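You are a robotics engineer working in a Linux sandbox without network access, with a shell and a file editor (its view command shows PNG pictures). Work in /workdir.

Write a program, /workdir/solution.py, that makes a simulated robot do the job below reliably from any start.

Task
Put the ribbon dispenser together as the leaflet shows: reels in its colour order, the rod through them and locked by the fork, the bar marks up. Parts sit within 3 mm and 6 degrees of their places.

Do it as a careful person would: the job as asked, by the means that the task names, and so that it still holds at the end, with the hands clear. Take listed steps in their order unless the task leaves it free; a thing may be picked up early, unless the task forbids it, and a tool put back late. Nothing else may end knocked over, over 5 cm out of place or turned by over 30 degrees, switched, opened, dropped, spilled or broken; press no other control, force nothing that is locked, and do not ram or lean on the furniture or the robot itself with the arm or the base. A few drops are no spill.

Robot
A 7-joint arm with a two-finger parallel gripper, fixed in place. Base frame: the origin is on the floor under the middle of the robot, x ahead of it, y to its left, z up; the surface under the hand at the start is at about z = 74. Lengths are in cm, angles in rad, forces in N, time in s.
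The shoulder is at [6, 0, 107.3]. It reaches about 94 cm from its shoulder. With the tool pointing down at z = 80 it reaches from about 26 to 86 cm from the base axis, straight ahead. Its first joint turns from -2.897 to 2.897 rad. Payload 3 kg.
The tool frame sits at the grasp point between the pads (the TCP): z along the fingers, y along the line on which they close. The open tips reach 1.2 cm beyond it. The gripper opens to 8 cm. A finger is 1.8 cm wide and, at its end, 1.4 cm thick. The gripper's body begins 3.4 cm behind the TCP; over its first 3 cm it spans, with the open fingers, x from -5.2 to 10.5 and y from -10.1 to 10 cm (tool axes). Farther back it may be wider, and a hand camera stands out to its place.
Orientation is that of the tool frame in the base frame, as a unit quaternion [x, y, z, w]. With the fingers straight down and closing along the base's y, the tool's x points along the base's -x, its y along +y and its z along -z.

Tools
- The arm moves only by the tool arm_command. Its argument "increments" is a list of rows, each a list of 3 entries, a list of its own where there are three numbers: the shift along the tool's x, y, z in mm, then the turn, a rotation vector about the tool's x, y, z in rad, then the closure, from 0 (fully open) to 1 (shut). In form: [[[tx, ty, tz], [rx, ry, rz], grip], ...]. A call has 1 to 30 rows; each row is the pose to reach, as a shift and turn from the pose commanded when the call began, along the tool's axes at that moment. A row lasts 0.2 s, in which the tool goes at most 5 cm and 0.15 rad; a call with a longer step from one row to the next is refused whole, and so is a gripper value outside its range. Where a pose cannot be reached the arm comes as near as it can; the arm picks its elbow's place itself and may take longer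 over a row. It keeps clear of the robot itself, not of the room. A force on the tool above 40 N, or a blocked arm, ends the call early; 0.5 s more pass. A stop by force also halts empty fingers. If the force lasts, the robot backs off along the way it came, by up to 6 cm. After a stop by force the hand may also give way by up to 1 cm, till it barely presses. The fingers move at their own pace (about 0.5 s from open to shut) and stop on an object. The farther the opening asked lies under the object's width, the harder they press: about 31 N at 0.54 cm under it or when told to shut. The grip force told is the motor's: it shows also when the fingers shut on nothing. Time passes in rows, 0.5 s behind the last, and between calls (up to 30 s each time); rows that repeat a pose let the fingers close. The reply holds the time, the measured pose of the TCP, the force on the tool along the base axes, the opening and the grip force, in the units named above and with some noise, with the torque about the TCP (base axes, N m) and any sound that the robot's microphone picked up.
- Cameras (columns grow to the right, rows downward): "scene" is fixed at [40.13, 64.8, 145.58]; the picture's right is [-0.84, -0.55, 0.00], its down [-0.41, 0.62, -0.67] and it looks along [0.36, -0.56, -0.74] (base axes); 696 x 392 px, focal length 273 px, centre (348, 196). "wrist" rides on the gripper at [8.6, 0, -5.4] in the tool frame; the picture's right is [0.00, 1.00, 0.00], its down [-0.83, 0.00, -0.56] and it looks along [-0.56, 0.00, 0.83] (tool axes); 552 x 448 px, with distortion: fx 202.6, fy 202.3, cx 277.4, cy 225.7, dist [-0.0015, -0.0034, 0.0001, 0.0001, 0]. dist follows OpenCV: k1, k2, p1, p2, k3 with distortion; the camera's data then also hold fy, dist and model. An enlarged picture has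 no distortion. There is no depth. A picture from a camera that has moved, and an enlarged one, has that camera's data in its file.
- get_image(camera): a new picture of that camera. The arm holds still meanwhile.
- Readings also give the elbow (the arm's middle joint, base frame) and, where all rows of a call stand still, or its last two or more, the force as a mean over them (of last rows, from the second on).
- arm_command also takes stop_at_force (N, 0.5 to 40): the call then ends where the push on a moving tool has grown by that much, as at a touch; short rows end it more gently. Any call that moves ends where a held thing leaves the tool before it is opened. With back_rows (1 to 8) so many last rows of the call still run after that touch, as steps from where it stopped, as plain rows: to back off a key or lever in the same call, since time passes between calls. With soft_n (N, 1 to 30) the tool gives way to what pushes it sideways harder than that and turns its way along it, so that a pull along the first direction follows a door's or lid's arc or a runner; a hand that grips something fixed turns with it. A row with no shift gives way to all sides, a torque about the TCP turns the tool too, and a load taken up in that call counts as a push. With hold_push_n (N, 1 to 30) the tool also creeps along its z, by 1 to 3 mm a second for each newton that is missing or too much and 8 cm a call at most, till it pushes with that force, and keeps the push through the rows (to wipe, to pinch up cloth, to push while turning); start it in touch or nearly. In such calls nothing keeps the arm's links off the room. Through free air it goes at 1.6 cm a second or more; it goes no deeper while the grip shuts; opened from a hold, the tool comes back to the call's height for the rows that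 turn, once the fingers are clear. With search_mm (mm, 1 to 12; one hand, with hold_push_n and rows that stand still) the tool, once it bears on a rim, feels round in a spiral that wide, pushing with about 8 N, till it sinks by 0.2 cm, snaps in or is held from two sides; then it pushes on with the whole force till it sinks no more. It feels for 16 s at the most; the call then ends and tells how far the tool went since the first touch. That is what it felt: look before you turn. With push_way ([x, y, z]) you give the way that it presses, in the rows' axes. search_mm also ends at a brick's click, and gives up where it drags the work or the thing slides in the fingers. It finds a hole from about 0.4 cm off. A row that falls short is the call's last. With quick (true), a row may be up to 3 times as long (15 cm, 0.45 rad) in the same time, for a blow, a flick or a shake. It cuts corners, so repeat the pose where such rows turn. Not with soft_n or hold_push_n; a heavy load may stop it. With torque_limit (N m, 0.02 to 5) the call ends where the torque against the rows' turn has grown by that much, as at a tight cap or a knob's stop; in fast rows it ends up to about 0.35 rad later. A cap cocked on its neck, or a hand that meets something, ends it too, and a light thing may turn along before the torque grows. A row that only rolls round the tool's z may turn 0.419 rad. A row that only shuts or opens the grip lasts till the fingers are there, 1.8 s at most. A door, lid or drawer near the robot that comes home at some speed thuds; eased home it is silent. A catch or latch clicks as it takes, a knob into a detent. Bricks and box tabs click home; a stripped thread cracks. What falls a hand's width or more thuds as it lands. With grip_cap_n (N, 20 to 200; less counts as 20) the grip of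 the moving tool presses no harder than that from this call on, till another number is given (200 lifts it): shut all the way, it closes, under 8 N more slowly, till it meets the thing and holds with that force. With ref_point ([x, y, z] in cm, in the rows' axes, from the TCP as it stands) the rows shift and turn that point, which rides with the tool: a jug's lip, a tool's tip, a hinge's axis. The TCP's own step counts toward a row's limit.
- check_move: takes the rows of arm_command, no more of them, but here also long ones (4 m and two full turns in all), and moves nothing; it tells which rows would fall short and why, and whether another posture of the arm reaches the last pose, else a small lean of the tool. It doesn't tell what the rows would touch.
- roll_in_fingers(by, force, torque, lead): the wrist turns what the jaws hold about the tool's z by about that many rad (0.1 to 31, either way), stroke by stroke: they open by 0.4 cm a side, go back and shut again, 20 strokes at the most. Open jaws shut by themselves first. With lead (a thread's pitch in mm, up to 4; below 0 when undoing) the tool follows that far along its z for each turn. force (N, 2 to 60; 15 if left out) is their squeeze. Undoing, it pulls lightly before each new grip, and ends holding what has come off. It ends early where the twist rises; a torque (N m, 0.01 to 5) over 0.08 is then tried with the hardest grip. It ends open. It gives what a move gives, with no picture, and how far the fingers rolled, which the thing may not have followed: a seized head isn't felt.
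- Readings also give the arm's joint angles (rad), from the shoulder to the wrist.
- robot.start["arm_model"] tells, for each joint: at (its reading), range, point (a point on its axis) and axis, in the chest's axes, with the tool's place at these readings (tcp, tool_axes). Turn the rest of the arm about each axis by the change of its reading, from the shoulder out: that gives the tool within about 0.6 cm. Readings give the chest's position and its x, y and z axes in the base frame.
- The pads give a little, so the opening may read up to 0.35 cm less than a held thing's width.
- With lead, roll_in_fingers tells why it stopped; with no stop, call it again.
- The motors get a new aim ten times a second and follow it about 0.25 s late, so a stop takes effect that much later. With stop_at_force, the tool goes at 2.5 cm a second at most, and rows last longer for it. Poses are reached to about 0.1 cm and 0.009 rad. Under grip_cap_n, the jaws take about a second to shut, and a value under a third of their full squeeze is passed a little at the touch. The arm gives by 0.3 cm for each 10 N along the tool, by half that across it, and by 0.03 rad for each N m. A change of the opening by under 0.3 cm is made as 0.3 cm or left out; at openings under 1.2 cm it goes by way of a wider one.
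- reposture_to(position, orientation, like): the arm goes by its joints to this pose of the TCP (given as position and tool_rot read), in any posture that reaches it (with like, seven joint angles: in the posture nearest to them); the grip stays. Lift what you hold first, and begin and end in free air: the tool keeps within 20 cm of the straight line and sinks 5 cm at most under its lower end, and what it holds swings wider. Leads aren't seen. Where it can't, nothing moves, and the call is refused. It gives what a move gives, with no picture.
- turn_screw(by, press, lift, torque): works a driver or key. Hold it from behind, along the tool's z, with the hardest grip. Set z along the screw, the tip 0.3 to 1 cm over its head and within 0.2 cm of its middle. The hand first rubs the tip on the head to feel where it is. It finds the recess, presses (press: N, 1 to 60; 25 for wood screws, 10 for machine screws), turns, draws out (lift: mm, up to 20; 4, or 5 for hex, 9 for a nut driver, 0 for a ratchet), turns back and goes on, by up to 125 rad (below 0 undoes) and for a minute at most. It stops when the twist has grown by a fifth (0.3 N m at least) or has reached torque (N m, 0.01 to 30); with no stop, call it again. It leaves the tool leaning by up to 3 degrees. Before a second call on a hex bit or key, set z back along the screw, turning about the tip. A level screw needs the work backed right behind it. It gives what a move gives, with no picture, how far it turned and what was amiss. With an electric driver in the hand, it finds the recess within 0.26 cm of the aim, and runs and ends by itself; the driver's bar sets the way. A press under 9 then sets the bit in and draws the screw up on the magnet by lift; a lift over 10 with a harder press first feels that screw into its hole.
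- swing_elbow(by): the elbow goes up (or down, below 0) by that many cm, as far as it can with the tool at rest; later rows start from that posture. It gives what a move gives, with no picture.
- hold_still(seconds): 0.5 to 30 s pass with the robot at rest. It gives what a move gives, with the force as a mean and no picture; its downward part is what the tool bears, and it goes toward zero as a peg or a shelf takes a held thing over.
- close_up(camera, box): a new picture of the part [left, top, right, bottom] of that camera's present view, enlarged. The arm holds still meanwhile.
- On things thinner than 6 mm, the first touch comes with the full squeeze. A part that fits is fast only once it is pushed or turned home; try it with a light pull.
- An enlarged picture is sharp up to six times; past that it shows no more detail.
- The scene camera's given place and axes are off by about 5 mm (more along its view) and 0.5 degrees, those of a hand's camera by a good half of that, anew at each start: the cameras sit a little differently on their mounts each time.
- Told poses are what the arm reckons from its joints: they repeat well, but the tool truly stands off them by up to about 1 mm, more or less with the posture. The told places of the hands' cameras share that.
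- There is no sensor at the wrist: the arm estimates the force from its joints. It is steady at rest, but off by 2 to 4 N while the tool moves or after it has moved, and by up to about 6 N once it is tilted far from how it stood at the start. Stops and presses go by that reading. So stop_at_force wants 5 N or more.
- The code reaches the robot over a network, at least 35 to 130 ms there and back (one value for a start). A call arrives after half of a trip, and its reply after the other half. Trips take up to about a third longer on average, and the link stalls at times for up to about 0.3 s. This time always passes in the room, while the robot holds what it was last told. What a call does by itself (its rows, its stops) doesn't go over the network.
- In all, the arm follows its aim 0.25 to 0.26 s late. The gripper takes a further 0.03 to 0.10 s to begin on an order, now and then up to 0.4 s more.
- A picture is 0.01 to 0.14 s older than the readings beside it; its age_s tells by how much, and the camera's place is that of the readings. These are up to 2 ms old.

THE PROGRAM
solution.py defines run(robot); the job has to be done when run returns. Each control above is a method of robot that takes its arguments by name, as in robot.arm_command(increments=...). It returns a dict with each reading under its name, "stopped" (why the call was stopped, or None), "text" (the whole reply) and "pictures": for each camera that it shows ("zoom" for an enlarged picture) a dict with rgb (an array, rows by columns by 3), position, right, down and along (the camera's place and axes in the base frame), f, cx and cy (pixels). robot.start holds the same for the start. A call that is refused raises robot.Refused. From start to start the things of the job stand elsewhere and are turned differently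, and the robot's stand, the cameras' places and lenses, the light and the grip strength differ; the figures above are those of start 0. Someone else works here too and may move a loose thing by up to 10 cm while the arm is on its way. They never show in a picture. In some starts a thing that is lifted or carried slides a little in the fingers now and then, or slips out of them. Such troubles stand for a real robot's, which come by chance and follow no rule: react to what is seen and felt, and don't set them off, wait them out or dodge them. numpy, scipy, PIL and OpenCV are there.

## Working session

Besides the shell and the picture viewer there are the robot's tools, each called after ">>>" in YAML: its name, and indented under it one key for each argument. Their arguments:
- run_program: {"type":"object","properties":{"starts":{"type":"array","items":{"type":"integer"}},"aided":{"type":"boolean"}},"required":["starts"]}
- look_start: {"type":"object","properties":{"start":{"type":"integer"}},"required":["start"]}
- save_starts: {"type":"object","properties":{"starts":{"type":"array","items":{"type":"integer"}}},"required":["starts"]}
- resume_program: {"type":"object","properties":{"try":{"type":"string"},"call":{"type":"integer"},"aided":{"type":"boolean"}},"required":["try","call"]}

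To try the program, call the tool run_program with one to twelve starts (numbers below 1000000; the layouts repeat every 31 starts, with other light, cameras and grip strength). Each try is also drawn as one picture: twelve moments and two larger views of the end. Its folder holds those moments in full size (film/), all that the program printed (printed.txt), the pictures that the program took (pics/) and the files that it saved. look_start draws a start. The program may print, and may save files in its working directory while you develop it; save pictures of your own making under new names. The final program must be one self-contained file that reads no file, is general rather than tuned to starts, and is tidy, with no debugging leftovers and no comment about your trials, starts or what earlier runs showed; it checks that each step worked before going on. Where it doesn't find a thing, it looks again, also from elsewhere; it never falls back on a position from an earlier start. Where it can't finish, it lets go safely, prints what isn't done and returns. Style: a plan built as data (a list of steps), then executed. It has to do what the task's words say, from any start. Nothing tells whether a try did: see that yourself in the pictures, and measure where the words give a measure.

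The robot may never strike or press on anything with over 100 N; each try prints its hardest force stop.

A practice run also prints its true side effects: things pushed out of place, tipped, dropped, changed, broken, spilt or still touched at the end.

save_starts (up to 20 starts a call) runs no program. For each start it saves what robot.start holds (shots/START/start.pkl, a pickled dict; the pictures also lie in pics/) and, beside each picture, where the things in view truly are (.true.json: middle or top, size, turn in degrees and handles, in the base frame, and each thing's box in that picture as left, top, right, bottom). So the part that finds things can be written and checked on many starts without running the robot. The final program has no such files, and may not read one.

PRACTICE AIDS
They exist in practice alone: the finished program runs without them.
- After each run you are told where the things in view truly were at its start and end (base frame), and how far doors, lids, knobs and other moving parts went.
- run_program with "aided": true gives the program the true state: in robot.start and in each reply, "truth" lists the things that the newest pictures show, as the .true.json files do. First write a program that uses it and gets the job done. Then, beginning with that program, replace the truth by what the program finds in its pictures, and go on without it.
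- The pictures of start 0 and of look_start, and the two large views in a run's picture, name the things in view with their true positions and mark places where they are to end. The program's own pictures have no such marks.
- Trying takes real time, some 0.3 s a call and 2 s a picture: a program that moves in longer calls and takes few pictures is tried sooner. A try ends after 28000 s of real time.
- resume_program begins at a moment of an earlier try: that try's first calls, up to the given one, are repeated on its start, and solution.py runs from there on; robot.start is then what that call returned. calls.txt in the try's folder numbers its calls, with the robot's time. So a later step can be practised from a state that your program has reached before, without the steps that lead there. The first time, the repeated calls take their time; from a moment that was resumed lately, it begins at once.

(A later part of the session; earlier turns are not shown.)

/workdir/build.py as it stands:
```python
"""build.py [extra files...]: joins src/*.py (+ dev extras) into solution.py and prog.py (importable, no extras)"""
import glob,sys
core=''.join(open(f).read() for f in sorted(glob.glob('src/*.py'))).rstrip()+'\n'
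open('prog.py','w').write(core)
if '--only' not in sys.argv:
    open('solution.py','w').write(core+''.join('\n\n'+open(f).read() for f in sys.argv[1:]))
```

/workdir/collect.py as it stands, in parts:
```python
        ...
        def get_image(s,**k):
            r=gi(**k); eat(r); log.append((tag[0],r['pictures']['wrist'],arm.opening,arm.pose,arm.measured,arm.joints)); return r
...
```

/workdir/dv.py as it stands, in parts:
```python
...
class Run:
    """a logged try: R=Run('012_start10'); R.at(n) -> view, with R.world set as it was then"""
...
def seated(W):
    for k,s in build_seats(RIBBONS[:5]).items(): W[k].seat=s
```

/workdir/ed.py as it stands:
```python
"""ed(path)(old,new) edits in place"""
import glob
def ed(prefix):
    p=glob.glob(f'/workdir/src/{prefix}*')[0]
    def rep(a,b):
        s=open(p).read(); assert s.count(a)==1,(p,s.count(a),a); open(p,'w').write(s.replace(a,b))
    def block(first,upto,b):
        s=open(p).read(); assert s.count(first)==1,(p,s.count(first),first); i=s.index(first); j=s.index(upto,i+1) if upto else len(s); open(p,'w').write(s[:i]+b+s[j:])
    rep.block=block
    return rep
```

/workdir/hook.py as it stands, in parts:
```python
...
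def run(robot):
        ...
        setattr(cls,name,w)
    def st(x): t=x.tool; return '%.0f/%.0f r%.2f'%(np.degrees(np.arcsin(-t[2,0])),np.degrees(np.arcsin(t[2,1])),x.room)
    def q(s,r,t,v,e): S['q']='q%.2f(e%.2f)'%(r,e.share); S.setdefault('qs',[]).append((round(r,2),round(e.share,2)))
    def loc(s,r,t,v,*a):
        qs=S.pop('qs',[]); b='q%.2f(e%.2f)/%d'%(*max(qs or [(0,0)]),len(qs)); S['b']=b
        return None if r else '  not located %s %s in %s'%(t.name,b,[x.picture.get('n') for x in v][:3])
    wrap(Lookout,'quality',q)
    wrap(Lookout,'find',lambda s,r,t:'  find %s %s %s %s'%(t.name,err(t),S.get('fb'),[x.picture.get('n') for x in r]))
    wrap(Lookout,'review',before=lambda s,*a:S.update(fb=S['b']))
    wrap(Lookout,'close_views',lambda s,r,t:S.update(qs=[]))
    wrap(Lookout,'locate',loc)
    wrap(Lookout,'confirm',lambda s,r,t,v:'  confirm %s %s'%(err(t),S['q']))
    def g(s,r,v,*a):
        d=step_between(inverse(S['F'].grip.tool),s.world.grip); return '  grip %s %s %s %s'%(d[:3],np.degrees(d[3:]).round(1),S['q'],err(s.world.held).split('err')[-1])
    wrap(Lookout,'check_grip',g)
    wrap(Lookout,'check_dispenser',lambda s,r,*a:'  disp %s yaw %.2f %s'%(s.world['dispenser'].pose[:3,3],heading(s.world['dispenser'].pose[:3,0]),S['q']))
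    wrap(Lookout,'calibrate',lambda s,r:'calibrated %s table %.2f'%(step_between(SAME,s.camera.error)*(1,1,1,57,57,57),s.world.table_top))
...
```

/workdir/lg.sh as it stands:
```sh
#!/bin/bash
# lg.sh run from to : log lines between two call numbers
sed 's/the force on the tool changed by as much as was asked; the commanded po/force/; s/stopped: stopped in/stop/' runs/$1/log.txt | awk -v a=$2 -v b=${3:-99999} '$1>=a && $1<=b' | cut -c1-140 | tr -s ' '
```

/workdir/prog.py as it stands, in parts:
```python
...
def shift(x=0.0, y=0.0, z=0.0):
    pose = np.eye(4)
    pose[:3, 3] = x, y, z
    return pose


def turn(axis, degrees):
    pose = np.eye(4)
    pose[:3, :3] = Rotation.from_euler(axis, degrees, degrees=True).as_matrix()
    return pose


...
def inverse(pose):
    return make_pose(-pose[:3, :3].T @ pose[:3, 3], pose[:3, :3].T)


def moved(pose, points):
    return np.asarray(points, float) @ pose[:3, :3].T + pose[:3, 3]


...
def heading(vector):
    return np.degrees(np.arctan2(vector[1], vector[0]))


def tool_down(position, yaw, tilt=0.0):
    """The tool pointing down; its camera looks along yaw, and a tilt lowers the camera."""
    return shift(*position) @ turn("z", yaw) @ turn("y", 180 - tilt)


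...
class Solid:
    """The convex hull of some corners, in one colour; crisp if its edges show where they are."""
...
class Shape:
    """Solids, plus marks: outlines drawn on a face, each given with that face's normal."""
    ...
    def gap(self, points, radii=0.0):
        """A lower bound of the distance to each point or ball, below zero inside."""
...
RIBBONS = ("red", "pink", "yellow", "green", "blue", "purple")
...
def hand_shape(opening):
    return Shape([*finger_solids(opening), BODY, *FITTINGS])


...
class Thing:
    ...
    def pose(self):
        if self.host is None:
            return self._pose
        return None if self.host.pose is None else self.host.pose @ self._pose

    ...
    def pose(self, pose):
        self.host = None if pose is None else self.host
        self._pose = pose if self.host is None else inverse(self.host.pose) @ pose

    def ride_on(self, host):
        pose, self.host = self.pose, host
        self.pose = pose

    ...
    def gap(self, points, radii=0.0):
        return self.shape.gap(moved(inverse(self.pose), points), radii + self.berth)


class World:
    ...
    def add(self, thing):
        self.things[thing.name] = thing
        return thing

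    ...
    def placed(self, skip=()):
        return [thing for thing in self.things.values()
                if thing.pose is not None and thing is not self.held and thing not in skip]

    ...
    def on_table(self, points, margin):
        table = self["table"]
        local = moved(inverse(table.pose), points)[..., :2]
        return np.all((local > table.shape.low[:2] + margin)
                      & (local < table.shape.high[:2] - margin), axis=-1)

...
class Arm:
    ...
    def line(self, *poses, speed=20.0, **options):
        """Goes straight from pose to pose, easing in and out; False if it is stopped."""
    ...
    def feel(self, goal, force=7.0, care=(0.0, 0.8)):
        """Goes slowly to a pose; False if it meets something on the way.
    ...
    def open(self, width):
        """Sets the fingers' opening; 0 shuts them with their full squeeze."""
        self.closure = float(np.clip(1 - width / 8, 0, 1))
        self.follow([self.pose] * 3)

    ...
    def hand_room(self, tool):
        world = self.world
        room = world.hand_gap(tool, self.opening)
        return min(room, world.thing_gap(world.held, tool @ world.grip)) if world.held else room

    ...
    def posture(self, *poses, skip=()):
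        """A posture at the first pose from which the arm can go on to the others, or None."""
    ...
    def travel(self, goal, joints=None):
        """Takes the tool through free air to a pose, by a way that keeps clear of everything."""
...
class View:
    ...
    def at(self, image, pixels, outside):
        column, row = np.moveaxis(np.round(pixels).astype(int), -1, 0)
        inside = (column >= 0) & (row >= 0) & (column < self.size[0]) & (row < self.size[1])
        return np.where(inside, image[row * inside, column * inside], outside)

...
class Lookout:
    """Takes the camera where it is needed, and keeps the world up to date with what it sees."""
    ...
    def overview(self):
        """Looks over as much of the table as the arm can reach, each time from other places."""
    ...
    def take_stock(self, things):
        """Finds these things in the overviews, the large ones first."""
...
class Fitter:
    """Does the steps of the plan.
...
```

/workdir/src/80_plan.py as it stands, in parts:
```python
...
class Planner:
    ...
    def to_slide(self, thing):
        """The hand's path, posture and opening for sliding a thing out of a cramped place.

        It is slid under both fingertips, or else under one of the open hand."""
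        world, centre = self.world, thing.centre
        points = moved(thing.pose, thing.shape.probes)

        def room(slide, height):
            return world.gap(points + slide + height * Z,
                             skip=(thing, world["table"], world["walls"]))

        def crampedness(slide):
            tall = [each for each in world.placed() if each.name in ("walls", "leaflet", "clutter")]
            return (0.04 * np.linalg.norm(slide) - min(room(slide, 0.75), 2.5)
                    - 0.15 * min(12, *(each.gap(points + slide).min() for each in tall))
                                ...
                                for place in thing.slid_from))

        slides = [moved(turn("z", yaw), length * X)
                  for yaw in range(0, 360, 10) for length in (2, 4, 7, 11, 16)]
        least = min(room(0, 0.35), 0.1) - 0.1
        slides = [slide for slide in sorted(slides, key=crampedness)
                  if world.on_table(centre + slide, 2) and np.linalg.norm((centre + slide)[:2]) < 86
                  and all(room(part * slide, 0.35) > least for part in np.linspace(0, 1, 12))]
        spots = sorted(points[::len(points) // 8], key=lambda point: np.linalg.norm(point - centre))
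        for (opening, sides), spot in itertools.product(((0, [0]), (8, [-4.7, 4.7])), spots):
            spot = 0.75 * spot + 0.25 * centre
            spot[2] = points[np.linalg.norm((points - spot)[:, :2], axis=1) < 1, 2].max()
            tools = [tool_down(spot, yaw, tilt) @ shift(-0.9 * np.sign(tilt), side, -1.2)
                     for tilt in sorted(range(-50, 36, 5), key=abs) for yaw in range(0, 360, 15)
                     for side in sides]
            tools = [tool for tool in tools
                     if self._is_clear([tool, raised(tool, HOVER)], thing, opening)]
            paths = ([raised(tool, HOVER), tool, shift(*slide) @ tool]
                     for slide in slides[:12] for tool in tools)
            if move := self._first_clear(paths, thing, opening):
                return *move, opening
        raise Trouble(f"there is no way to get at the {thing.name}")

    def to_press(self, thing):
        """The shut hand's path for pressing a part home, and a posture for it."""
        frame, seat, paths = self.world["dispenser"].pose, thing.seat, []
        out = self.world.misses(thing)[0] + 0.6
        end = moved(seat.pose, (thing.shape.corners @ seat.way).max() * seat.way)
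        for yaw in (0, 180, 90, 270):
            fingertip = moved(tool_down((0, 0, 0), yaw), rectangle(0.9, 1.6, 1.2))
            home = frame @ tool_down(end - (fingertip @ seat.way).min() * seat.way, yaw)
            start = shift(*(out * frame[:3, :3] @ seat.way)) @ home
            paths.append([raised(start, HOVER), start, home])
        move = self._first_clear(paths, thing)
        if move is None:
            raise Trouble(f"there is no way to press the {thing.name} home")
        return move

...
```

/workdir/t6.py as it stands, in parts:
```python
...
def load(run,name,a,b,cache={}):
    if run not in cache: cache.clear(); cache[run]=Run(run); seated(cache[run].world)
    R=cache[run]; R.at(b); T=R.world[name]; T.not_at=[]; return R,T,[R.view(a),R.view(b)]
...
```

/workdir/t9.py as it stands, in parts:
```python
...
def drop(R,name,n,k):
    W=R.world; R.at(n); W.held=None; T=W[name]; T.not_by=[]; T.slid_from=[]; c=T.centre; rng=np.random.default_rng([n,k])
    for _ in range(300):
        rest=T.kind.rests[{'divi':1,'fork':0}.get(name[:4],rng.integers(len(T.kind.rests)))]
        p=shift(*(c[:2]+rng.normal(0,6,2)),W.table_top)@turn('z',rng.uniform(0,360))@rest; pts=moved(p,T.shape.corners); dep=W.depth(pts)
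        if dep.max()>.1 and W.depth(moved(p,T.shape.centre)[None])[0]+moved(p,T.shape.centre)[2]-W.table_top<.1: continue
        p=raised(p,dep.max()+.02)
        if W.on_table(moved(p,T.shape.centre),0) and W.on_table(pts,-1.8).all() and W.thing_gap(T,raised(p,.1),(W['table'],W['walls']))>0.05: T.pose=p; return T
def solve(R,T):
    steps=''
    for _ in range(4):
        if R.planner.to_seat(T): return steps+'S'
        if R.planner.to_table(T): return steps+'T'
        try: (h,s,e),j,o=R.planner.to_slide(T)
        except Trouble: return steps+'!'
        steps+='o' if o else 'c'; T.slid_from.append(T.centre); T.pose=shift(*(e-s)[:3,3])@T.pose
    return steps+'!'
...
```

```bash
cd /workdir && cat > probe_wall.py <<'E'
def run(robot):
    F=Fitter(robot); W=F.world; F.lookout.overview()
    F.lookout.take_stock([t for t in W.things.values() if t.kind and t.kind.level])
    T=W['table']; right=T.shape.low[1]; yaw=heading(T.pose[:3,0])
    print('table yaw %.1f right %.2f front %.1f'%(yaw,right,T.shape.low[0]))
    for x,side in itertools.product((55,45,62),(0,180)):
        tool=tool_down(moved(T.pose,(x,right+12,14)),yaw+side); goal=shift(*(-6*T.pose[:3,1]))@tool
        j=F.arm.posture(tool)
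        if j is None or F.arm.hand_room(tool)<.3: continue
        F.arm.travel(tool,j)
        free=F.arm.feel(goal,5,care=(0,7)); tip=moved(inverse(T.pose)@F.arm.pose,hand_shape(8.0).corners)[:,1].min()
        print(x,'free' if free else 'touch','wall %.2f gap %.2f'%(tip,right-tip),F.arm.reply['ft_force']); F.arm.line(tool,speed=8); break
E
python3 build.py probe_wall.py
```

```text
(no output)
```

>>> run_program:
  starts: [124,143,126]
  aided: true

```text
start 124: the program ran to its end; ended at 19 s after 9 calls; force stops 0; side effects: none; picture: runs/032_start124/film.png
truly, at the start (base frame, cm): ribbon dispenser middle [63.9, 14.9, 77.2], turned -108.0 degrees; ribbon reel middle [57.2, 39.5, 77.2], turned -90.0 degrees; ribbon reel middle [66.8, 33.7, 77.2], turned -90.0 degrees; ribbon reel middle [66.7, 54.7, 75.1], turned -42.0 degrees; ribbon reel middle [57.2, 45.3, 77.2], turned -90.0 degrees; ribbon reel middle [66.8, 39.5, 77.2], turned -90.0 degrees; reel divider middle [75.7, -3.0, 76.8], turned -90.0 degrees; reel divider middle [75.7, -6.5, 76.8], turned -90.0 degrees; reel divider middle [75.7, -10.0, 76.8], turned -90.0 degrees; reel divider middle [75.7, -13.5, 76.8], turned -90.0 degrees; reel rod middle [64.2, -15.4, 75.1], turned -116.0 degrees; locking fork middle [74.8, -28.3, 74.6], turned -2.0 degrees; measuring bar middle [51.9, -12.2, 74.7], turned -72.0 degrees; purple ribbon reel middle [57.2, 33.7, 77.2], turned -90.0 degrees; parts board middle [71.5, -13.5, 75.6], turned -90.0 degrees; reel tray middle [62.0, 39.5, 74.8], turned -90.0 degrees
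truly, at the end (base frame, cm): ribbon dispenser middle [63.9, 14.9, 77.2], turned -108.0 degrees; ribbon reel middle [57.2, 39.5, 77.2], turned -90.0 degrees; ribbon reel middle [66.8, 33.7, 77.2], turned -90.0 degrees; ribbon reel middle [66.7, 54.7, 75.1], turned -42.0 degrees; ribbon reel middle [57.2, 45.3, 77.2], turned -90.0 degrees; ribbon reel middle [66.8, 39.5, 77.2], turned -90.0 degrees; reel divider middle [75.7, -3.0, 76.8], turned -90.0 degrees; reel divider middle [75.7, -6.5, 76.8], turned -90.0 degrees; reel divider middle [75.7, -10.0, 76.8], turned -90.0 degrees; reel divider middle [75.7, -13.5, 76.8], turned -90.0 degrees; reel rod middle [64.2, -15.4, 75.1], turned -116.0 degrees; locking fork middle [74.8, -28.3, 74.6], turned -2.0 degrees; measuring bar middle [51.9, -12.2, 74.7], turned -72.0 degrees; parts board middle [71.5, -13.5, 75.6], turned -90.0 degrees; dispenser leaflet middle [92.3, -6.3, 87.3], turned -91.0 degrees
table yaw -0.2 right -31.33 front 23.7
55 touch wall -32.08 gap 0.75 [-0.5, 1.0, -0.8]

start 143: the program ran to its end; ended at 25 s after 13 calls; force stops 0; side effects: none; picture: runs/032_start143/film.png
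truly, at the start (base frame, cm): ribbon dispenser middle [61.8, 8.2, 77.2], turned -138.0 degrees; ribbon reel middle [57.2, 34.5, 77.2], turned -90.0 degrees; ribbon reel middle [66.8, 28.7, 77.2], turned -90.0 degrees; ribbon reel middle [68.4, 49.2, 75.1], turned 135.0 degrees; ribbon reel middle [52.0, 48.6, 75.1], turned -95.0 degrees; ribbon reel middle [66.8, 34.5, 77.2], turned -90.0 degrees; reel divider middle [76.8, -9.9, 76.8], turned -95.0 degrees; reel divider middle [76.5, -13.4, 76.8], turned -95.0 degrees; reel divider middle [76.2, -16.9, 76.8], turned -95.0 degrees; reel divider middle [75.9, -20.4, 76.8], turned -95.0 degrees; reel rod middle [58.9, -24.9, 75.8], turned -48.0 degrees; locking fork middle [72.2, -22.2, 76.6], turned -41.0 degrees; measuring bar middle [52.4, -21.8, 74.7], turned 54.0 degrees; parts board middle [71.7, -20.0, 75.6], turned -95.0 degrees
truly, at the end (base frame, cm): ribbon dispenser middle [61.8, 8.2, 77.2], turned -138.0 degrees; ribbon reel middle [57.2, 34.5, 77.2], turned -90.0 degrees; ribbon reel middle [66.8, 28.7, 77.2], turned -90.0 degrees; ribbon reel middle [68.4, 49.2, 75.1], turned 135.0 degrees; ribbon reel middle [52.0, 48.6, 75.1], turned -95.0 degrees; ribbon reel middle [66.8, 34.5, 77.2], turned -90.0 degrees; reel divider middle [76.8, -9.9, 76.8], turned -95.0 degrees; reel divider middle [76.5, -13.4, 76.8], turned -95.0 degrees; reel divider middle [76.2, -16.9, 76.8], turned -95.0 degrees; reel divider middle [75.9, -20.4, 76.8], turned -95.0 degrees; reel rod middle [58.9, -24.9, 75.8], turned -48.0 degrees; locking fork middle [72.2, -22.2, 76.6], turned -41.0 degrees; measuring bar middle [52.4, -21.8, 74.7], turned 54.0 degrees; parts board middle [71.7, -20.0, 75.6], turned -95.0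 degrees; dispenser leaflet middle [92.9, -12.0, 87.3], turned -90.0 degrees
table yaw -0.2 right -36.36 front 24.1
55 touch wall -37.02 gap 0.66 [-0.1, 3.5, 0.2]

start 126: the program ran to its end; ended at 25 s after 12 calls; force stops 0; side effects: none; picture: runs/032_start126/film.png
truly, at the start (base frame, cm): ribbon dispenser middle [48.0, 46.5, 77.2], turned 40.0 degrees; ribbon reel middle [30.2, 57.8, 77.2], turned -45.0 degrees; ribbon reel middle [41.1, 60.5, 77.2], turned -45.0 degrees; ribbon reel middle [26.7, 74.2, 75.1], turned 1.0 degrees; ribbon reel middle [19.6, 67.6, 75.1], turned -89.0 degrees; ribbon reel middle [37.0, 64.6, 77.2], turned -45.0 degrees; reel divider middle [72.2, 39.7, 76.8], turned -47.0 degrees; reel divider middle [74.6, 37.1, 76.8], turned -47.0 degrees; reel divider middle [77.0, 34.6, 76.8], turned -47.0 degrees; reel divider middle [79.4, 32.0, 76.8], turned -47.0 degrees; reel rod middle [72.2, 24.1, 76.8], turned -47.0 degrees; locking fork middle [80.4, 21.5, 75.2], turned -15.0 degrees; measuring bar middle [59.3, 21.5, 74.7], turned -18.0 degrees; parts board middle [76.4, 29.2, 75.6], turned -47.0 degrees; purple ribbon reel middle [34.3, 53.7, 77.2], turned -45.0 degrees
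truly, at the end (base frame, cm): ribbon dispenser middle [48.0, 46.5, 77.2], turned 40.0 degrees; ribbon reel middle [30.2, 57.8, 77.2], turned -45.0 degrees; ribbon reel middle [41.1, 60.5, 77.2], turned -45.0 degrees; ribbon reel middle [26.7, 74.2, 75.1], turned 1.0 degrees; ribbon reel middle [19.6, 67.6, 75.1], turned -89.0 degrees; ribbon reel middle [37.0, 64.6, 77.2], turned -45.0 degrees; reel divider middle [72.2, 39.7, 76.8], turned -47.0 degrees; reel divider middle [74.6, 37.1, 76.8], turned -47.0 degrees; reel divider middle [77.0, 34.6, 76.8], turned -47.0 degrees; reel divider middle [79.4, 32.0, 76.8], turned -47.0 degrees; reel rod middle [72.2, 24.1, 76.8], turned -47.0 degrees; locking fork middle [80.4, 21.5, 75.2], turned -15.0 degrees; measuring bar middle [59.3, 21.5, 74.7], turned -18.0 degrees; parts board middle [76.4, 29.2, 75.6], turned -47.0 degrees
table yaw 45.0 right -51.97 front 28.6
55 touch wall -52.33 gap 0.36 [0.3, -1.0, 0.0]
```

```bash
cd /workdir && python3 - <<'E'
from ed import ed
r=ed('80')
s=open('src/80_plan.py').read()
a=s.index('        world, centre = self.world, thing.centre\n        points = moved(thing.pose, thing.shape.probes)\n')
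b=s.index('        spots = sorted(points[::len(points) // 8]')
s=s[:a]+'''        centre, points = thing.centre, moved(thing.pose, thing.shape.probes)
        slides = list(itertools.islice(self._slides(thing, points), 20))
'''+s[b:]
s=s.replace("for slide in slides[:12] for tool in tools)","for slide in slides for tool in tools)")
s=s.replace('''    def to_press(self, thing):
''','''    def _slides(self, thing, points):
        """The free ways along the table from a thing, first those that lead to most room."""
        world, centre, table = self.world, thing.centre, self.world["table"]
        others = [each for each in world.placed((thing, table)) if each.gap(points).min() < 28]
        tall = [each.name in ("walls", "leaflet", "clutter") for each in others]

        def gaps(slide, height):
            return np.array([each.gap(points + slide + height * Z).min() for each in others])

        def crampedness(slide):
            room = gaps(slide, 0.75)
            return (0.04 * np.linalg.norm(slide) - room.min(initial=2.5)
                    - 0.15 * room[tall].min(initial=12)
                    + 0.2 * sum(max(0, 6 - np.linalg.norm(centre + slide - place))
                                for place in thing.slid_from))

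        slides = [table.pose[:3, :3] @ moved(turn("z", yaw), length * X)
                  for yaw in range(0, 360, 10) for length in (2, 4, 7, 11, 16)]
        slides = [slide for slide in slides if world.on_table(centre + slide, (3, 0))
                  and np.linalg.norm((centre + slide)[:2]) < 86]
        least = gaps(0, 0.35).clip(max=0.1) - 0.15
        for slide in sorted(slides, key=crampedness):
            if all(np.all(gaps(part * slide, 0.35) > least) for part in np.linspace(1, 0, 12)):
                yield slide

    def to_press(self, thing):
''')
open('src/80_plan.py','w').write(s)
E
python3 build.py --only; cat > /tmp/e1.py <<'E'
import sys; sys.path.insert(0,'/workdir')
from t9 import *
R=Run('030_start124'); W=R.world; seated(W)
for n in (392,412):
    R.at(n); f=W['fork']; f.slid_from=[]; t=time.time(); print(solve(R,f),f.slid_from,f.centre,time.time()-t)
for run,name,n,k in [('030_start130','rod',335,3),('030_start130','fork',375,1),('030_start143','rod',334,1)]:
    R=Run(run); seated(R.world); T=drop(R,name,n,k); t=time.time(); print(run,name,solve(R,T),np.round(T.slid_from,1).tolist(),T.centre,heading(T.pose[:3,0]),time.time()-t)
E
python3 /tmp/e1.py
```

```text
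oocc! [array([ 77.677, -30.381,  74.335]), array([ 75.8  , -29.69 ,  74.335]), array([ 71.801, -29.676,  74.335]), array([ 69.801, -29.669,  74.335])] [ 65.801 -29.655  74.335] 23.473636388778687
occc! [array([ 77.599, -30.18 ,  74.484]), array([ 75.631, -29.825,  74.484]), array([ 71.631, -29.812,  74.484]), array([ 69.631, -29.805,  74.484])] [ 65.631 -29.791  74.484] 22.7791645526886
030_start130 rod occc! [[69.6, -40.0, 74.9], [67.7, -39.3, 74.9], [63.7, -39.3, 74.9], [61.7, -39.0, 74.9]] [ 54.741 -38.962  74.862] -173.17572725720282 16.963836431503296
030_start130 fork ! [] [ 68.511 -41.347  74.648] -14.767183087200877 11.382504224777222
030_start143 rod ! [] [ 58.166 -35.288  74.81 ] -175.35849687765995 11.9272301197052
```

```bash
cd /workdir && sed -i 's/range(-50, 36, 5)/range(-60, 46, 5)/' src/80_plan.py && sed -i 's/for _ in range(4):/for _ in range(9):/' t9.py && python3 build.py --only && python3 /tmp/e1.py | cut -c1-330
```

```text
ooccccT [array([ 77.677, -30.381,  74.335]), array([ 75.8  , -29.69 ,  74.335]), array([ 71.801, -29.676,  74.335]), array([ 69.801, -29.669,  74.335]), array([ 65.801, -29.655,  74.335]), array([ 63.801, -29.648,  74.335])] [ 59.32  -24.27   74.335] 34.990084409713745
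occccS [array([ 77.599, -30.18 ,  74.484]), array([ 75.631, -29.825,  74.484]), array([ 71.631, -29.812,  74.484]), array([ 69.631, -29.805,  74.484]), array([ 65.631, -29.791,  74.484])] [ 49.884 -26.957  74.484] 30.514670848846436
030_start130 rod cccccT [[69.6, -40.0, 74.9], [67.7, -39.3, 74.9], [63.7, -39.3, 74.9], [61.7, -39.0, 74.9], [54.7, -39.0, 74.9]] [ 38.984 -36.183  74.862] -173.17572725720282 18.51341199874878
030_start130 fork ! [] [ 68.511 -41.347  74.648] -14.767183087200877 13.822898387908936
030_start143 rod cccT [[58.2, -35.3, 74.8], [56.6, -34.0, 74.8], [52.6, -34.0, 74.8]] [ 50.664 -33.655  74.81 ] -175.35849687765995 9.089162826538086
```

```bash
cd /workdir && cat > resume_hook.py <<'E'
_run2=run
def run(robot):
    st=pickle.load(open('/workdir/shots/0/start.pkl','rb')) if os.path.exists('/workdir/shots/0/start.pkl') else None
    class P:
        Refused=robot.Refused
        def __getattr__(s,n): return getattr(robot,n)
    p=P(); s=dict(robot.start)
    print('keys',[k for k in ('arm_model','chest position','pictures') if k in s])
    r=robot.arm_command(increments=[[[0,0,-10.*k],[0,0,0],0.] for k in (2,5,8,11,14,14,14)])
    s.update({k:v for k,v in r.items() if k!='pictures'}); s['pictures']=robot.get_image(camera='wrist')['pictures']
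    if 'arm_model' not in s: s['arm_model']=st['arm_model']
    p.start=s; _run2(p)
E
python3 build.py hook.py resume_hook.py; sed -n 379,383p runs/030_start124/calls.txt
```

```text
379 774.9 s arm_command
380 776.3 s arm_command
381 777.7 s arm_command
382 779.1 s arm_command
383 781.0 s arm_command
```

>>> resume_program:
  try: "030_start124"
  call: 381
  aided: true

```text
start 124: the program ran to its end; ended at 785 s after 6 calls; force stops 0; side effects: none; picture: runs/033_start124/film.png
truly, at the start (base frame, cm): ribbon dispenser middle [63.9, 14.9, 77.2], turned -108.0 degrees; ribbon reel middle [57.2, 39.5, 77.2], turned -90.0 degrees; ribbon reel middle [66.8, 33.7, 77.2], turned -90.0 degrees; ribbon reel middle [66.7, 54.7, 75.1], turned -42.0 degrees; ribbon reel middle [57.2, 45.3, 77.2], turned -90.0 degrees; ribbon reel middle [66.8, 39.5, 77.2], turned -90.0 degrees; reel divider middle [75.7, -3.0, 76.8], turned -90.0 degrees; reel divider middle [75.7, -6.5, 76.8], turned -90.0 degrees; reel divider middle [75.7, -10.0, 76.8], turned -90.0 degrees; reel divider middle [75.7, -13.5, 76.8], turned -90.0 degrees; reel rod middle [64.2, -15.4, 75.1], turned -116.0 degrees; locking fork middle [74.8, -28.3, 74.6], turned -2.0 degrees; measuring bar middle [51.9, -12.2, 74.7], turned -72.0 degrees; purple ribbon reel middle [57.2, 33.7, 77.2], turned -90.0 degrees; parts board middle [71.5, -13.5, 75.6], turned -90.0 degrees; reel tray middle [62.0, 39.5, 74.8], turned -90.0 degrees
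truly, at the end (base frame, cm): ribbon dispenser middle [63.9, 14.9, 77.2], turned -108.0 degrees; ribbon reel middle [66.9, 20.5, 78.0], turned 72.0 degrees; ribbon reel middle [65.8, 17.3, 78.0], turned -108.0 degrees; ribbon reel middle [64.7, 13.9, 78.1], turned 72.0 degrees; ribbon reel middle [63.7, 10.7, 78.0], turned 72.0 degrees; ribbon reel middle [62.6, 7.5, 78.0], turned 72.0 degrees; reel divider middle [66.3, 18.8, 77.4], turned 72.0 degrees; reel divider middle [65.3, 15.6, 77.4], turned 72.0 degrees; reel divider middle [64.2, 12.4, 77.4], turned 72.0 degrees; reel divider middle [63.2, 9.2, 77.4], turned 72.0 degrees; reel rod middle [64.5, 13.4, 78.0], turned -108.0 degrees; locking fork middle [77.6, -30.4, 74.6], turned -51.0 degrees; measuring bar middle [51.9, -12.2, 74.7], turned -72.0 degrees; purple ribbon reel middle [57.2, 33.7, 77.2], turned -90.0 degrees
keys ['arm_model', 'chest position', 'pictures']
look over the table: too many indices for array: array is 1-dimensional, but 3 were indexed
Not done: look over the table; read the leaflet; put the dispenser together
Traceback (most recent call last):
  File "solution.py", line 2586, in run
    if fr[:3,0]@W['dispenser'].pose[:3,0]<0: fr=shift(*D['centre'])@turn('z',D['yaw']+180)@shift(*-DISPENSER.shape.centre)
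                ~~~~~~~~~~~~~~~~~~~^^^^^^
TypeError: 'NoneType' object is not subscriptable

calls 2 pictures 0 robot s 785 real s 5
```

```bash
cd /workdir && python3 - <<'E'
s=open('resume_hook.py').read()
s=s.replace("    s.update(","    r=robot.reposture_to(position=[45.,-5.,108.],orientation=[0,1,0,0],like=[-0.1,-0.4,0,2.5,0,1.1,-0.1])\n    s.update(")
open('resume_hook.py','w').write(s)
E
python3 build.py hook.py resume_hook.py; sed -n 95,150p src/50_view.py
```

```text
    def rays(self):
        """Each pixel's ray in the camera's frame, of unit depth."""
        pixels = np.dstack(np.meshgrid(*map(np.arange, self.size)))
        return np.insert((pixels - self.middle) / self.f, 2, 1, axis=2)

    def ground(self, height):
        """Where each pixel's ray meets a level plane."""
        rays = self.rays @ self.eye[:3, :3].T
        return self.eye[:3, 3] + rays * (height - self.eye[2, 3]) / rays[..., 2:].clip(None, -0.01)

    def depths(self, thing):
        """The depth at which each pixel's ray meets a thing."""
        depths, eye = np.full(self.rgb.shape[:2], np.inf), inverse(thing.pose) @ self.eye
        for solid in thing.shape.solids:
            mask = np.zeros(depths.shape, np.uint8)
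            self.cover(mask, moved(thing.pose, solid.corners), 1)
            pixels, heights = np.nonzero(mask), solid.planes @ eye[:, 3]
            slopes = self.rays[pixels] @ (solid.planes[heights > 0, :3] @ eye[:3, :3]).T
            entries = (heights[heights > 0] / -slopes.clip(None, -1e-6)).max(1, initial=0)
            depths[pixels] = np.minimum(depths[pixels], entries)
        return depths

    def at(self, image, pixels, outside):
        column, row = np.moveaxis(np.round(pixels).astype(int), -1, 0)
        inside = (column >= 0) & (row >= 0) & (column < self.size[0]) & (row < self.size[1])
        return np.where(inside, image[row * inside, column * inside], outside)

    @cached_property
    def open_pixels(self):
        """Where neither the hand nor its load is in the picture."""
        mask = np.ones(self.rgb.shape[:2], np.uint8)
        hand = [solid.corners for solid in (*finger_solids(self.opening), BODY)]
        for corners in (*hand, *self.load):
            self.cover(mask, moved(self.tool, corners), 0)
        reach = 2 * int(self.f * self.camera.doubt / 9) + 1
        return cv2.erode(mask, np.ones((reach, reach), np.uint8)) > 0

    @cached_property
    def labels(self):
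        wood, cast = table_colour(self.rgb), self.camera.wood
        brightness = 1.0 if wood is None else wood[:2].sum() / cast[:2].sum()
        gains = WOOD_RGB / cast / brightness
        balanced = cv2.GaussianBlur(np.float32(self.rgb), (0, 0), 0.6) * gains
        return np.where(self.open_pixels, name_colours(balanced), UNSEEN).astype(np.uint8)

    @cached_property
    def tones(self):
        return cv2.GaussianBlur(np.sqrt(np.float32(self.rgb) / 255), (0, 0), 0.7)

    def with_load(self):
        """The same picture, with what the hand holds left in it."""
        return View(self.picture, self.camera, self.opening)

    def colours_at(self, points):
        return self.at(self.labels, self.project(points)[0], UNSEEN)
```

>>> resume_program:
  try: "030_start124"
  call: 381
  aided: true

```text
start 124: the program ran to its end; ended at 1536 s after 397 calls; force stops 0; side effects: none; picture: runs/034_start124/film.png
truly, at the start (base frame, cm): ribbon dispenser middle [63.9, 14.9, 77.2], turned -108.0 degrees; ribbon reel middle [57.2, 39.5, 77.2], turned -90.0 degrees; ribbon reel middle [66.8, 33.7, 77.2], turned -90.0 degrees; ribbon reel middle [66.7, 54.7, 75.1], turned -42.0 degrees; ribbon reel middle [57.2, 45.3, 77.2], turned -90.0 degrees; ribbon reel middle [66.8, 39.5, 77.2], turned -90.0 degrees; reel divider middle [75.7, -3.0, 76.8], turned -90.0 degrees; reel divider middle [75.7, -6.5, 76.8], turned -90.0 degrees; reel divider middle [75.7, -10.0, 76.8], turned -90.0 degrees; reel divider middle [75.7, -13.5, 76.8], turned -90.0 degrees; reel rod middle [64.2, -15.4, 75.1], turned -116.0 degrees; locking fork middle [74.8, -28.3, 74.6], turned -2.0 degrees; measuring bar middle [51.9, -12.2, 74.7], turned -72.0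 degrees; purple ribbon reel middle [57.2, 33.7, 77.2], turned -90.0 degrees; parts board middle [71.5, -13.5, 75.6], turned -90.0 degrees; reel tray middle [62.0, 39.5, 74.8], turned -90.0 degrees
truly, at the end (base frame, cm): ribbon dispenser middle [63.9, 14.9, 77.2], turned -108.0 degrees; ribbon reel middle [66.9, 20.5, 78.0], turned 72.0 degrees; ribbon reel middle [65.8, 17.3, 78.0], turned -108.0 degrees; ribbon reel middle [64.7, 13.9, 78.1], turned 72.0 degrees; ribbon reel middle [63.7, 10.7, 78.0], turned 72.0 degrees; ribbon reel middle [62.6, 7.5, 78.0], turned 72.0 degrees; reel divider middle [66.3, 18.8, 77.4], turned 72.0 degrees; reel divider middle [65.3, 15.6, 77.4], turned 72.0 degrees; reel divider middle [64.2, 12.4, 77.4], turned 72.0 degrees; reel divider middle [63.2, 9.2, 77.4], turned 72.0 degrees; reel rod middle [64.5, 13.4, 78.0], turned -108.0 degrees; locking fork middle [77.6, -30.4, 74.6], turned -51.0 degrees; measuring bar middle [51.9, -12.2, 74.7], turned -72.0 degrees; purple ribbon reel middle [57.2, 33.7, 77.2], turned -90.0 degrees
keys ['arm_model', 'chest position', 'pictures']
look over the table: the pictures of the dispenser don't agree
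Not done: look over the table; read the leaflet; put the dispenser together
END 
calls 392 pictures 193 robot s 1535 real s 626
```

```bash
cd /workdir && python3 - <<'E'
import pickle,sys
sys.path.insert(0,'/workdir')
d=pickle.load(open('runs/030_start124/snaps.pkl','rb')); x=[s for s in d['snaps'] if s['n']==374][0]
def L(a): return None if a is None else a.tolist()
st=dict(world={k:(L(p),s and [c.tolist() for c in s]) for k,(p,s) in d['world'].items() if s},poses={k:L(p) for k,p in x['poses'].items()},hosts=x['hosts'],error=L(x['error']),offset=L(x['offset']),wood=L(x['wood']))
open('state_hook.py','w').write('STATE=%r\n'%st+'''
def _restore(s):
    W=s.world
    for name,(pose,solids) in STATE['world'].items():
        if name not in W.things: W.add(Thing(name,Shape([Solid(np.array(c),'ink' if name=='clutter' else None) for c in solids]),np.array(pose),berth=.3 if name=='walls' else 0))
    t=W['table']; W.hub=moved(t.pose,(45,max(0,t.shape.low[1]+45),0)); W.table_top=t.pose[2,3]
    for k,p in STATE['poses'].items(): W[k].pose=None if p is None else np.array(p)
    for k in STATE['hosts']: W[k].ride_on(W['dispenser'])
    c=s.camera; c.error,c.offset,c.wood=[np.array(STATE[k]) for k in('error','offset','wood')]; c.doubt=.12; s.lookout.rounds=1
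    return True
Fitter.survey=_restore
Lookout.read_order=lambda s:list(RIBBONS[:5])
''')
E
python3 build.py hook.py state_hook.py resume_hook.py
```

```text
(no output)
```

>>> resume_program:
  try: "030_start124"
  call: 381
  aided: true

```text
start 124: the program ran to its end; ended at 1067 s after 247 calls; force stops 0; side effects: none; picture: runs/035_start124/film.png
truly, at the start (base frame, cm): ribbon dispenser middle [63.9, 14.9, 77.2], turned -108.0 degrees; ribbon reel middle [57.2, 39.5, 77.2], turned -90.0 degrees; ribbon reel middle [66.8, 33.7, 77.2], turned -90.0 degrees; ribbon reel middle [66.7, 54.7, 75.1], turned -42.0 degrees; ribbon reel middle [57.2, 45.3, 77.2], turned -90.0 degrees; ribbon reel middle [66.8, 39.5, 77.2], turned -90.0 degrees; reel divider middle [75.7, -3.0, 76.8], turned -90.0 degrees; reel divider middle [75.7, -6.5, 76.8], turned -90.0 degrees; reel divider middle [75.7, -10.0, 76.8], turned -90.0 degrees; reel divider middle [75.7, -13.5, 76.8], turned -90.0 degrees; reel rod middle [64.2, -15.4, 75.1], turned -116.0 degrees; locking fork middle [74.8, -28.3, 74.6], turned -2.0 degrees; measuring bar middle [51.9, -12.2, 74.7], turned -72.0 degrees; purple ribbon reel middle [57.2, 33.7, 77.2], turned -90.0 degrees; parts board middle [71.5, -13.5, 75.6], turned -90.0 degrees; reel tray middle [62.0, 39.5, 74.8], turned -90.0 degrees
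truly, at the end (base frame, cm): ribbon dispenser middle [63.9, 14.9, 77.2], turned -108.0 degrees; ribbon reel middle [66.9, 20.5, 78.0], turned 72.0 degrees; ribbon reel middle [65.8, 17.3, 78.0], turned -108.0 degrees; ribbon reel middle [64.7, 13.9, 78.1], turned 72.0 degrees; ribbon reel middle [63.7, 10.7, 78.0], turned 72.0 degrees; ribbon reel middle [62.6, 7.5, 78.0], turned 72.0 degrees; reel divider middle [66.3, 18.8, 77.4], turned 72.0 degrees; reel divider middle [65.3, 15.6, 77.4], turned 72.0 degrees; reel divider middle [64.2, 12.4, 77.4], turned 72.0 degrees; reel divider middle [63.2, 9.2, 77.4], turned 72.0 degrees; reel rod middle [64.5, 13.4, 78.0], turned -108.0 degrees; locking fork middle [77.6, -30.4, 74.6], turned -51.0 degrees; measuring bar middle [51.9, -12.2, 74.7], turned -72.0 degrees; purple ribbon reel middle [57.2, 33.7, 77.2], turned -90.0 degrees
keys ['arm_model', 'chest position', 'pictures']
fit the rod: 'b'
fit the divider 1: 'b'
fit the divider 1: 'b'
Not done: fit the divider 1; fit the divider 2; fit the divider 3; fit the divider 4; fit the red reel; fit the pink reel; fit the yellow reel; fit the green reel; fit the blue reel; make room for the rod; fit the rod; fit the fork; fit the bar; centre the red reel; centre the pink reel; centre the yellow reel; centre the green reel; centre the blue reel
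END div 0.03, div 0.06, div 0.04, div 0.09, red 0.10, pin 0.10, yel 0.11, gre 0.06, blu 0.03, rod 0.16, for 54.47, bar 28.93
calls 242 pictures 120 robot s 1067 real s 214
```

```bash
cd /workdir && sed -i "s/S.update(fb=S\['b'\])/S.update(fb=S.get('b'))/" hook.py && python3 build.py hook.py state_hook.py resume_hook.py
```

```text
(no output)
```

>>> resume_program:
  try: "030_start124"
  call: 381
  aided: true

```text
start 124: the program ran to its end; ended at 1280 s after 233 calls; force stops 0; side effects: none; picture: runs/036_start124/film.png
truly, at the start (base frame, cm): ribbon dispenser middle [63.9, 14.9, 77.2], turned -108.0 degrees; ribbon reel middle [57.2, 39.5, 77.2], turned -90.0 degrees; ribbon reel middle [66.8, 33.7, 77.2], turned -90.0 degrees; ribbon reel middle [66.7, 54.7, 75.1], turned -42.0 degrees; ribbon reel middle [57.2, 45.3, 77.2], turned -90.0 degrees; ribbon reel middle [66.8, 39.5, 77.2], turned -90.0 degrees; reel divider middle [75.7, -3.0, 76.8], turned -90.0 degrees; reel divider middle [75.7, -6.5, 76.8], turned -90.0 degrees; reel divider middle [75.7, -10.0, 76.8], turned -90.0 degrees; reel divider middle [75.7, -13.5, 76.8], turned -90.0 degrees; reel rod middle [64.2, -15.4, 75.1], turned -116.0 degrees; locking fork middle [74.8, -28.3, 74.6], turned -2.0 degrees; measuring bar middle [51.9, -12.2, 74.7], turned -72.0 degrees; purple ribbon reel middle [57.2, 33.7, 77.2], turned -90.0 degrees; parts board middle [71.5, -13.5, 75.6], turned -90.0 degrees; reel tray middle [62.0, 39.5, 74.8], turned -90.0 degrees
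truly, at the end (base frame, cm): ribbon dispenser middle [63.9, 14.9, 77.2], turned -108.0 degrees; ribbon reel middle [66.9, 20.5, 78.0], turned 72.0 degrees; ribbon reel middle [65.8, 17.3, 78.0], turned -108.0 degrees; ribbon reel middle [64.7, 13.9, 78.1], turned 72.0 degrees; ribbon reel middle [63.7, 10.7, 78.0], turned 72.0 degrees; ribbon reel middle [62.6, 7.5, 78.0], turned 72.0 degrees; reel divider middle [66.3, 18.8, 77.4], turned 72.0 degrees; reel divider middle [65.3, 15.6, 77.4], turned 72.0 degrees; reel divider middle [64.2, 12.4, 77.4], turned 72.0 degrees; reel divider middle [63.2, 9.2, 77.4], turned 72.0 degrees; reel rod middle [64.5, 13.4, 78.0], turned -108.0 degrees; locking fork middle [67.6, 22.9, 79.6], turned -108.0 degrees; measuring bar middle [59.4, 15.8, 76.1], turned 72.0 degrees; purple ribbon reel middle [57.2, 33.7, 77.2], turned -90.0 degrees
keys ['arm_model', 'chest position', 'pictures']
fit the fork: the fork has slipped out of the fingers
fit the fork: the fork has slid in the fingers
Done.
END div 0.03, div 0.06, div 0.04, div 0.09, red 0.10, pin 0.10, yel 0.11, gre 0.06, blu 0.03, rod 0.16, for 0.03, bar 0.09
calls 227 pictures 58 robot s 1280 real s 507
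```

```bash
cd /workdir; n=$(grep -m1 "CENTRE yellow" runs/030_start129/log.txt | awk '{print $1}'); ./lg.sh 030_start129 $n | cut -c1-120 | head -64; for s in 126 130 141; do echo == $s; grep -B4 -A2 "passed its limit" runs/030_start$s/log.txt | cut -c1-150 | tr -s ' '; done
```

```text
 528 1114 find pink reel [43.91 53.79 78.03] err[ 0.01 -0.01 0.03] q0.36(e0.60)/4 [526, 528]
 528 1114 misses [0.04 0.02 1.34] [0.01 0.02 0.04]
 528 1114 CENTRE yellow reel
 532 1121 find yellow reel [42.22 50.67 78.6 ] err[ 0.12 -0.23 0.6 ] q0.34(e0.47)/3 [530, 532]
 532 1121 misses [0.6 0.24 1.8 ] [0.15 0.19 0.6 ]
 532 1121 !! centre the yellow reel is not on the rod
 532 1121 CENTRE yellow reel
 536 1129 find yellow reel [42.24 50.64 78.87] err[ 0.14 -0.26 0.87] q0.34(e0.59)/7 [534, 536]
 536 1129 misses [0.88 0.32 1.73] [0.18 0.26 0.88]
 536 1129 !! centre the yellow reel is not on the rod
 536 1129 CENTRE yellow reel
 540 1137 find yellow reel [42.23 50.68 78.68] err[ 0.13 -0.22 0.68] q0.29(e0.45)/6 [538, 540]
 540 1137 misses [0.69 0.26 1.86] [0.16 0.2 0.69]
 540 1137 !! centre the yellow reel is not on the rod
 540 1137 CENTRE yellow reel
 544 1147 find yellow reel [42.24 50.63 78.85] err[ 0.14 -0.27 0.85] q0.29(e0.46)/9 [542, 544]
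 544 1147 misses [0.86 0.32 1.63] [0.18 0.26 0.86]
 544 1147 !! centre the yellow reel is not on the rod
 544 1147 CENTRE yellow reel
 548 1155 find yellow reel [42.24 50.65 78.71] err[ 0.14 -0.25 0.71] q0.28(e0.45)/6 [546, 548]
 548 1155 misses [0.72 0.27 1.93] [0.15 0.22 0.72]
 548 1155 !! centre the yellow reel is not on the rod
 548 1155 CENTRE yellow reel
 552 1162 find yellow reel [42.24 50.65 78.72] err[ 0.14 -0.25 0.72] q0.28(e0.45)/6 [550, 552]
 552 1162 misses [0.72 0.27 1.95] [0.15 0.22 0.72]
 552 1162 !! centre the yellow reel is not on the rod
 552 1162 CENTRE yellow reel
 556 1171 find yellow reel [41.85 50.87 78.81] err[-0.25 -0.03 0.81] q0.29(e0.42)/6 [554, 556]
 556 1171 misses [0.81 0.27 2.48] [ 0.18 -0.2 0.81]
 556 1171 !! centre the yellow reel is not on the rod
 556 1171 CENTRE yellow reel
 560 1179 find yellow reel [42.18 50.65 78.65] err[ 0.08 -0.25 0.65] q0.28(e0.58)/5 [558, 560]
 560 1179 misses [0.65 0.26 1.88] [0.19 0.18 0.65]
 560 1179 !! centre the yellow reel is not on the rod
 560 1179 CENTRE yellow reel
 564 1187 find yellow reel [42.26 50.62 78.86] err[ 0.16 -0.28 0.86] q0.35(e0.59)/7 [562, 564]
 564 1187 misses [0.86 0.33 1.37] [0.18 0.27 0.86]
 564 1187 !! centre the yellow reel is not on the rod
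 564 1187 CENTRE yellow reel
 568 1195 find yellow reel [42.07 50.93 78.23] err[-0.03 0.03 0.23] q0.28(e0.45)/6 [566, 568]
 568 1195 misses [0.24 0.06 0.73] [ 0.01 -0.06 0.24]
 568 1195 CENTRE green reel
 572 1204 find green reel [40.42 48.14 77.59] err[ 0.12 0.14 -0.41] q0.32(e0.45)/6 [570, 572]
 572 1204 misses [-0.41 0.14 0.59] [-0.14 0.02 -0.41]
 572 1204 !! centre there is no way to get at the green reel
 572 1204 CENTRE green reel
 576 1211 find green reel [40.43 48.1 77.71] err[ 0.13 0.1 -0.29] q0.32(e0.49)/5 [574, 576]
 576 1211 misses [-0.28 0.12 0.62] [-0.11 0.04 -0.28]
 576 1211 CENTRE blue reel
 580 1220 find blue reel [38.49 44.96 78.11] err[-0.01 -0.04 0.11] q0.33(e0.50)/6 [578, 580]
 580 1220 misses [0.12 0.16 1.34] [ 0.16 -0.01 0.12]
 583 1225 confirm [38.52 45.01 78.07] err[0.02 0.01 0.07] q0.36(e0.51)
 590 1236 CENTRE blue reel
 595 1242 find blue reel [38.58 45.09 78.04] err[-0.02 -0.01 0.04] q0.36(e0.51)/2 [593, 595]
 595 1242 misses [0.04 0.06 0.82] [0.01 0.06 0.04]
 595 1242 finish
 596 1248 END div 0.04, div 0.05, div 0.14, div 0.13, red 0.04, pin 0.03, yel 0.03, gre 0.04, blu 0.14, rod 0.22, for 0.
== 126
 312 612 insert -0/0 r0.27
 314 615 grip [ 0.03 -0.03 -0.22] [ 0. 0.2 -0.2] q0.41(e0.68) [-0.01 0.08 -0. ]
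 314 615 disp [41. 40.32 73.99] yaw 30.33 q0.36(e0.62)
 316 617 grip [ 0.07 -0.03 -0.25] [ 0. -0.2 -0.1] q0.36(e0.62) [0.04 0.02 0.01]
 318 622 stopped: stopped in row 18: the force on the tool passed its limit at 40 N (the readings are from a [46.83, 43.72, 78.46] [-0.3, -0.1,
 320 626 INSTALL blue reel
 325 633 find blue reel [46.92 43.72 78.02] err[0.02 0.02 0.02] q0.61(e0.80)/4 [323, 325]
== 130
 371 700 find fork [ 70.4 -35.95 75.24] err[0.1 0.05 0.04] q0.37(e0.53)/3 [366, 371]
 371 700 _slide
 375 716 confirm [ 70.39 -35.99 75.24] err[0.09 0.01 0.04] q0.34(e0.62)
 376 720 stopped: stopped in row 15: the force on the tool changed by as much as was asked; the commanded po [69.82, -35.51, 77.15] [1.4, -1.7,
 377 726 stopped: stopped in row 29: the force on the tool passed its limit at 40 N (the readings are from a [56.41, -30.71, 76.53] [1.7, 0.3, 
 378 728 INSTALL fork
 389 746 find fork [ 59.88 -32.23 74.63] err[0.08 0.07 0.03] q0.56(e0.75)/8 [387, 389]
== 141
 157 300 insert 0/0 r0.27
 161 305 grip [-0.07 0. 0.02] [-0. 0.1 0.2] q0.23(e0.70) [0.02 0.03 0.05]
 161 305 disp [40.1 44.08 74.02] yaw 7.88 q0.39(e0.63)
 163 307 grip [-0.03 -0. -0.01] [-0.1 0.1 0.3] q0.39(e0.63) [-0.07 0.09 0.05]
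 165 312 stopped: stopped in row 18: the force on the tool passed its limit at 40 N (the readings are from a [33.31, 43.19, 78.68] [-4.5, -3.9,
 167 315 INSTALL red reel
 172 321 find red reel [33.33 43.11 78.01] err[ 0.03 0.01 -0.09] q0.57(e0.76)/10 [170, 172]
```

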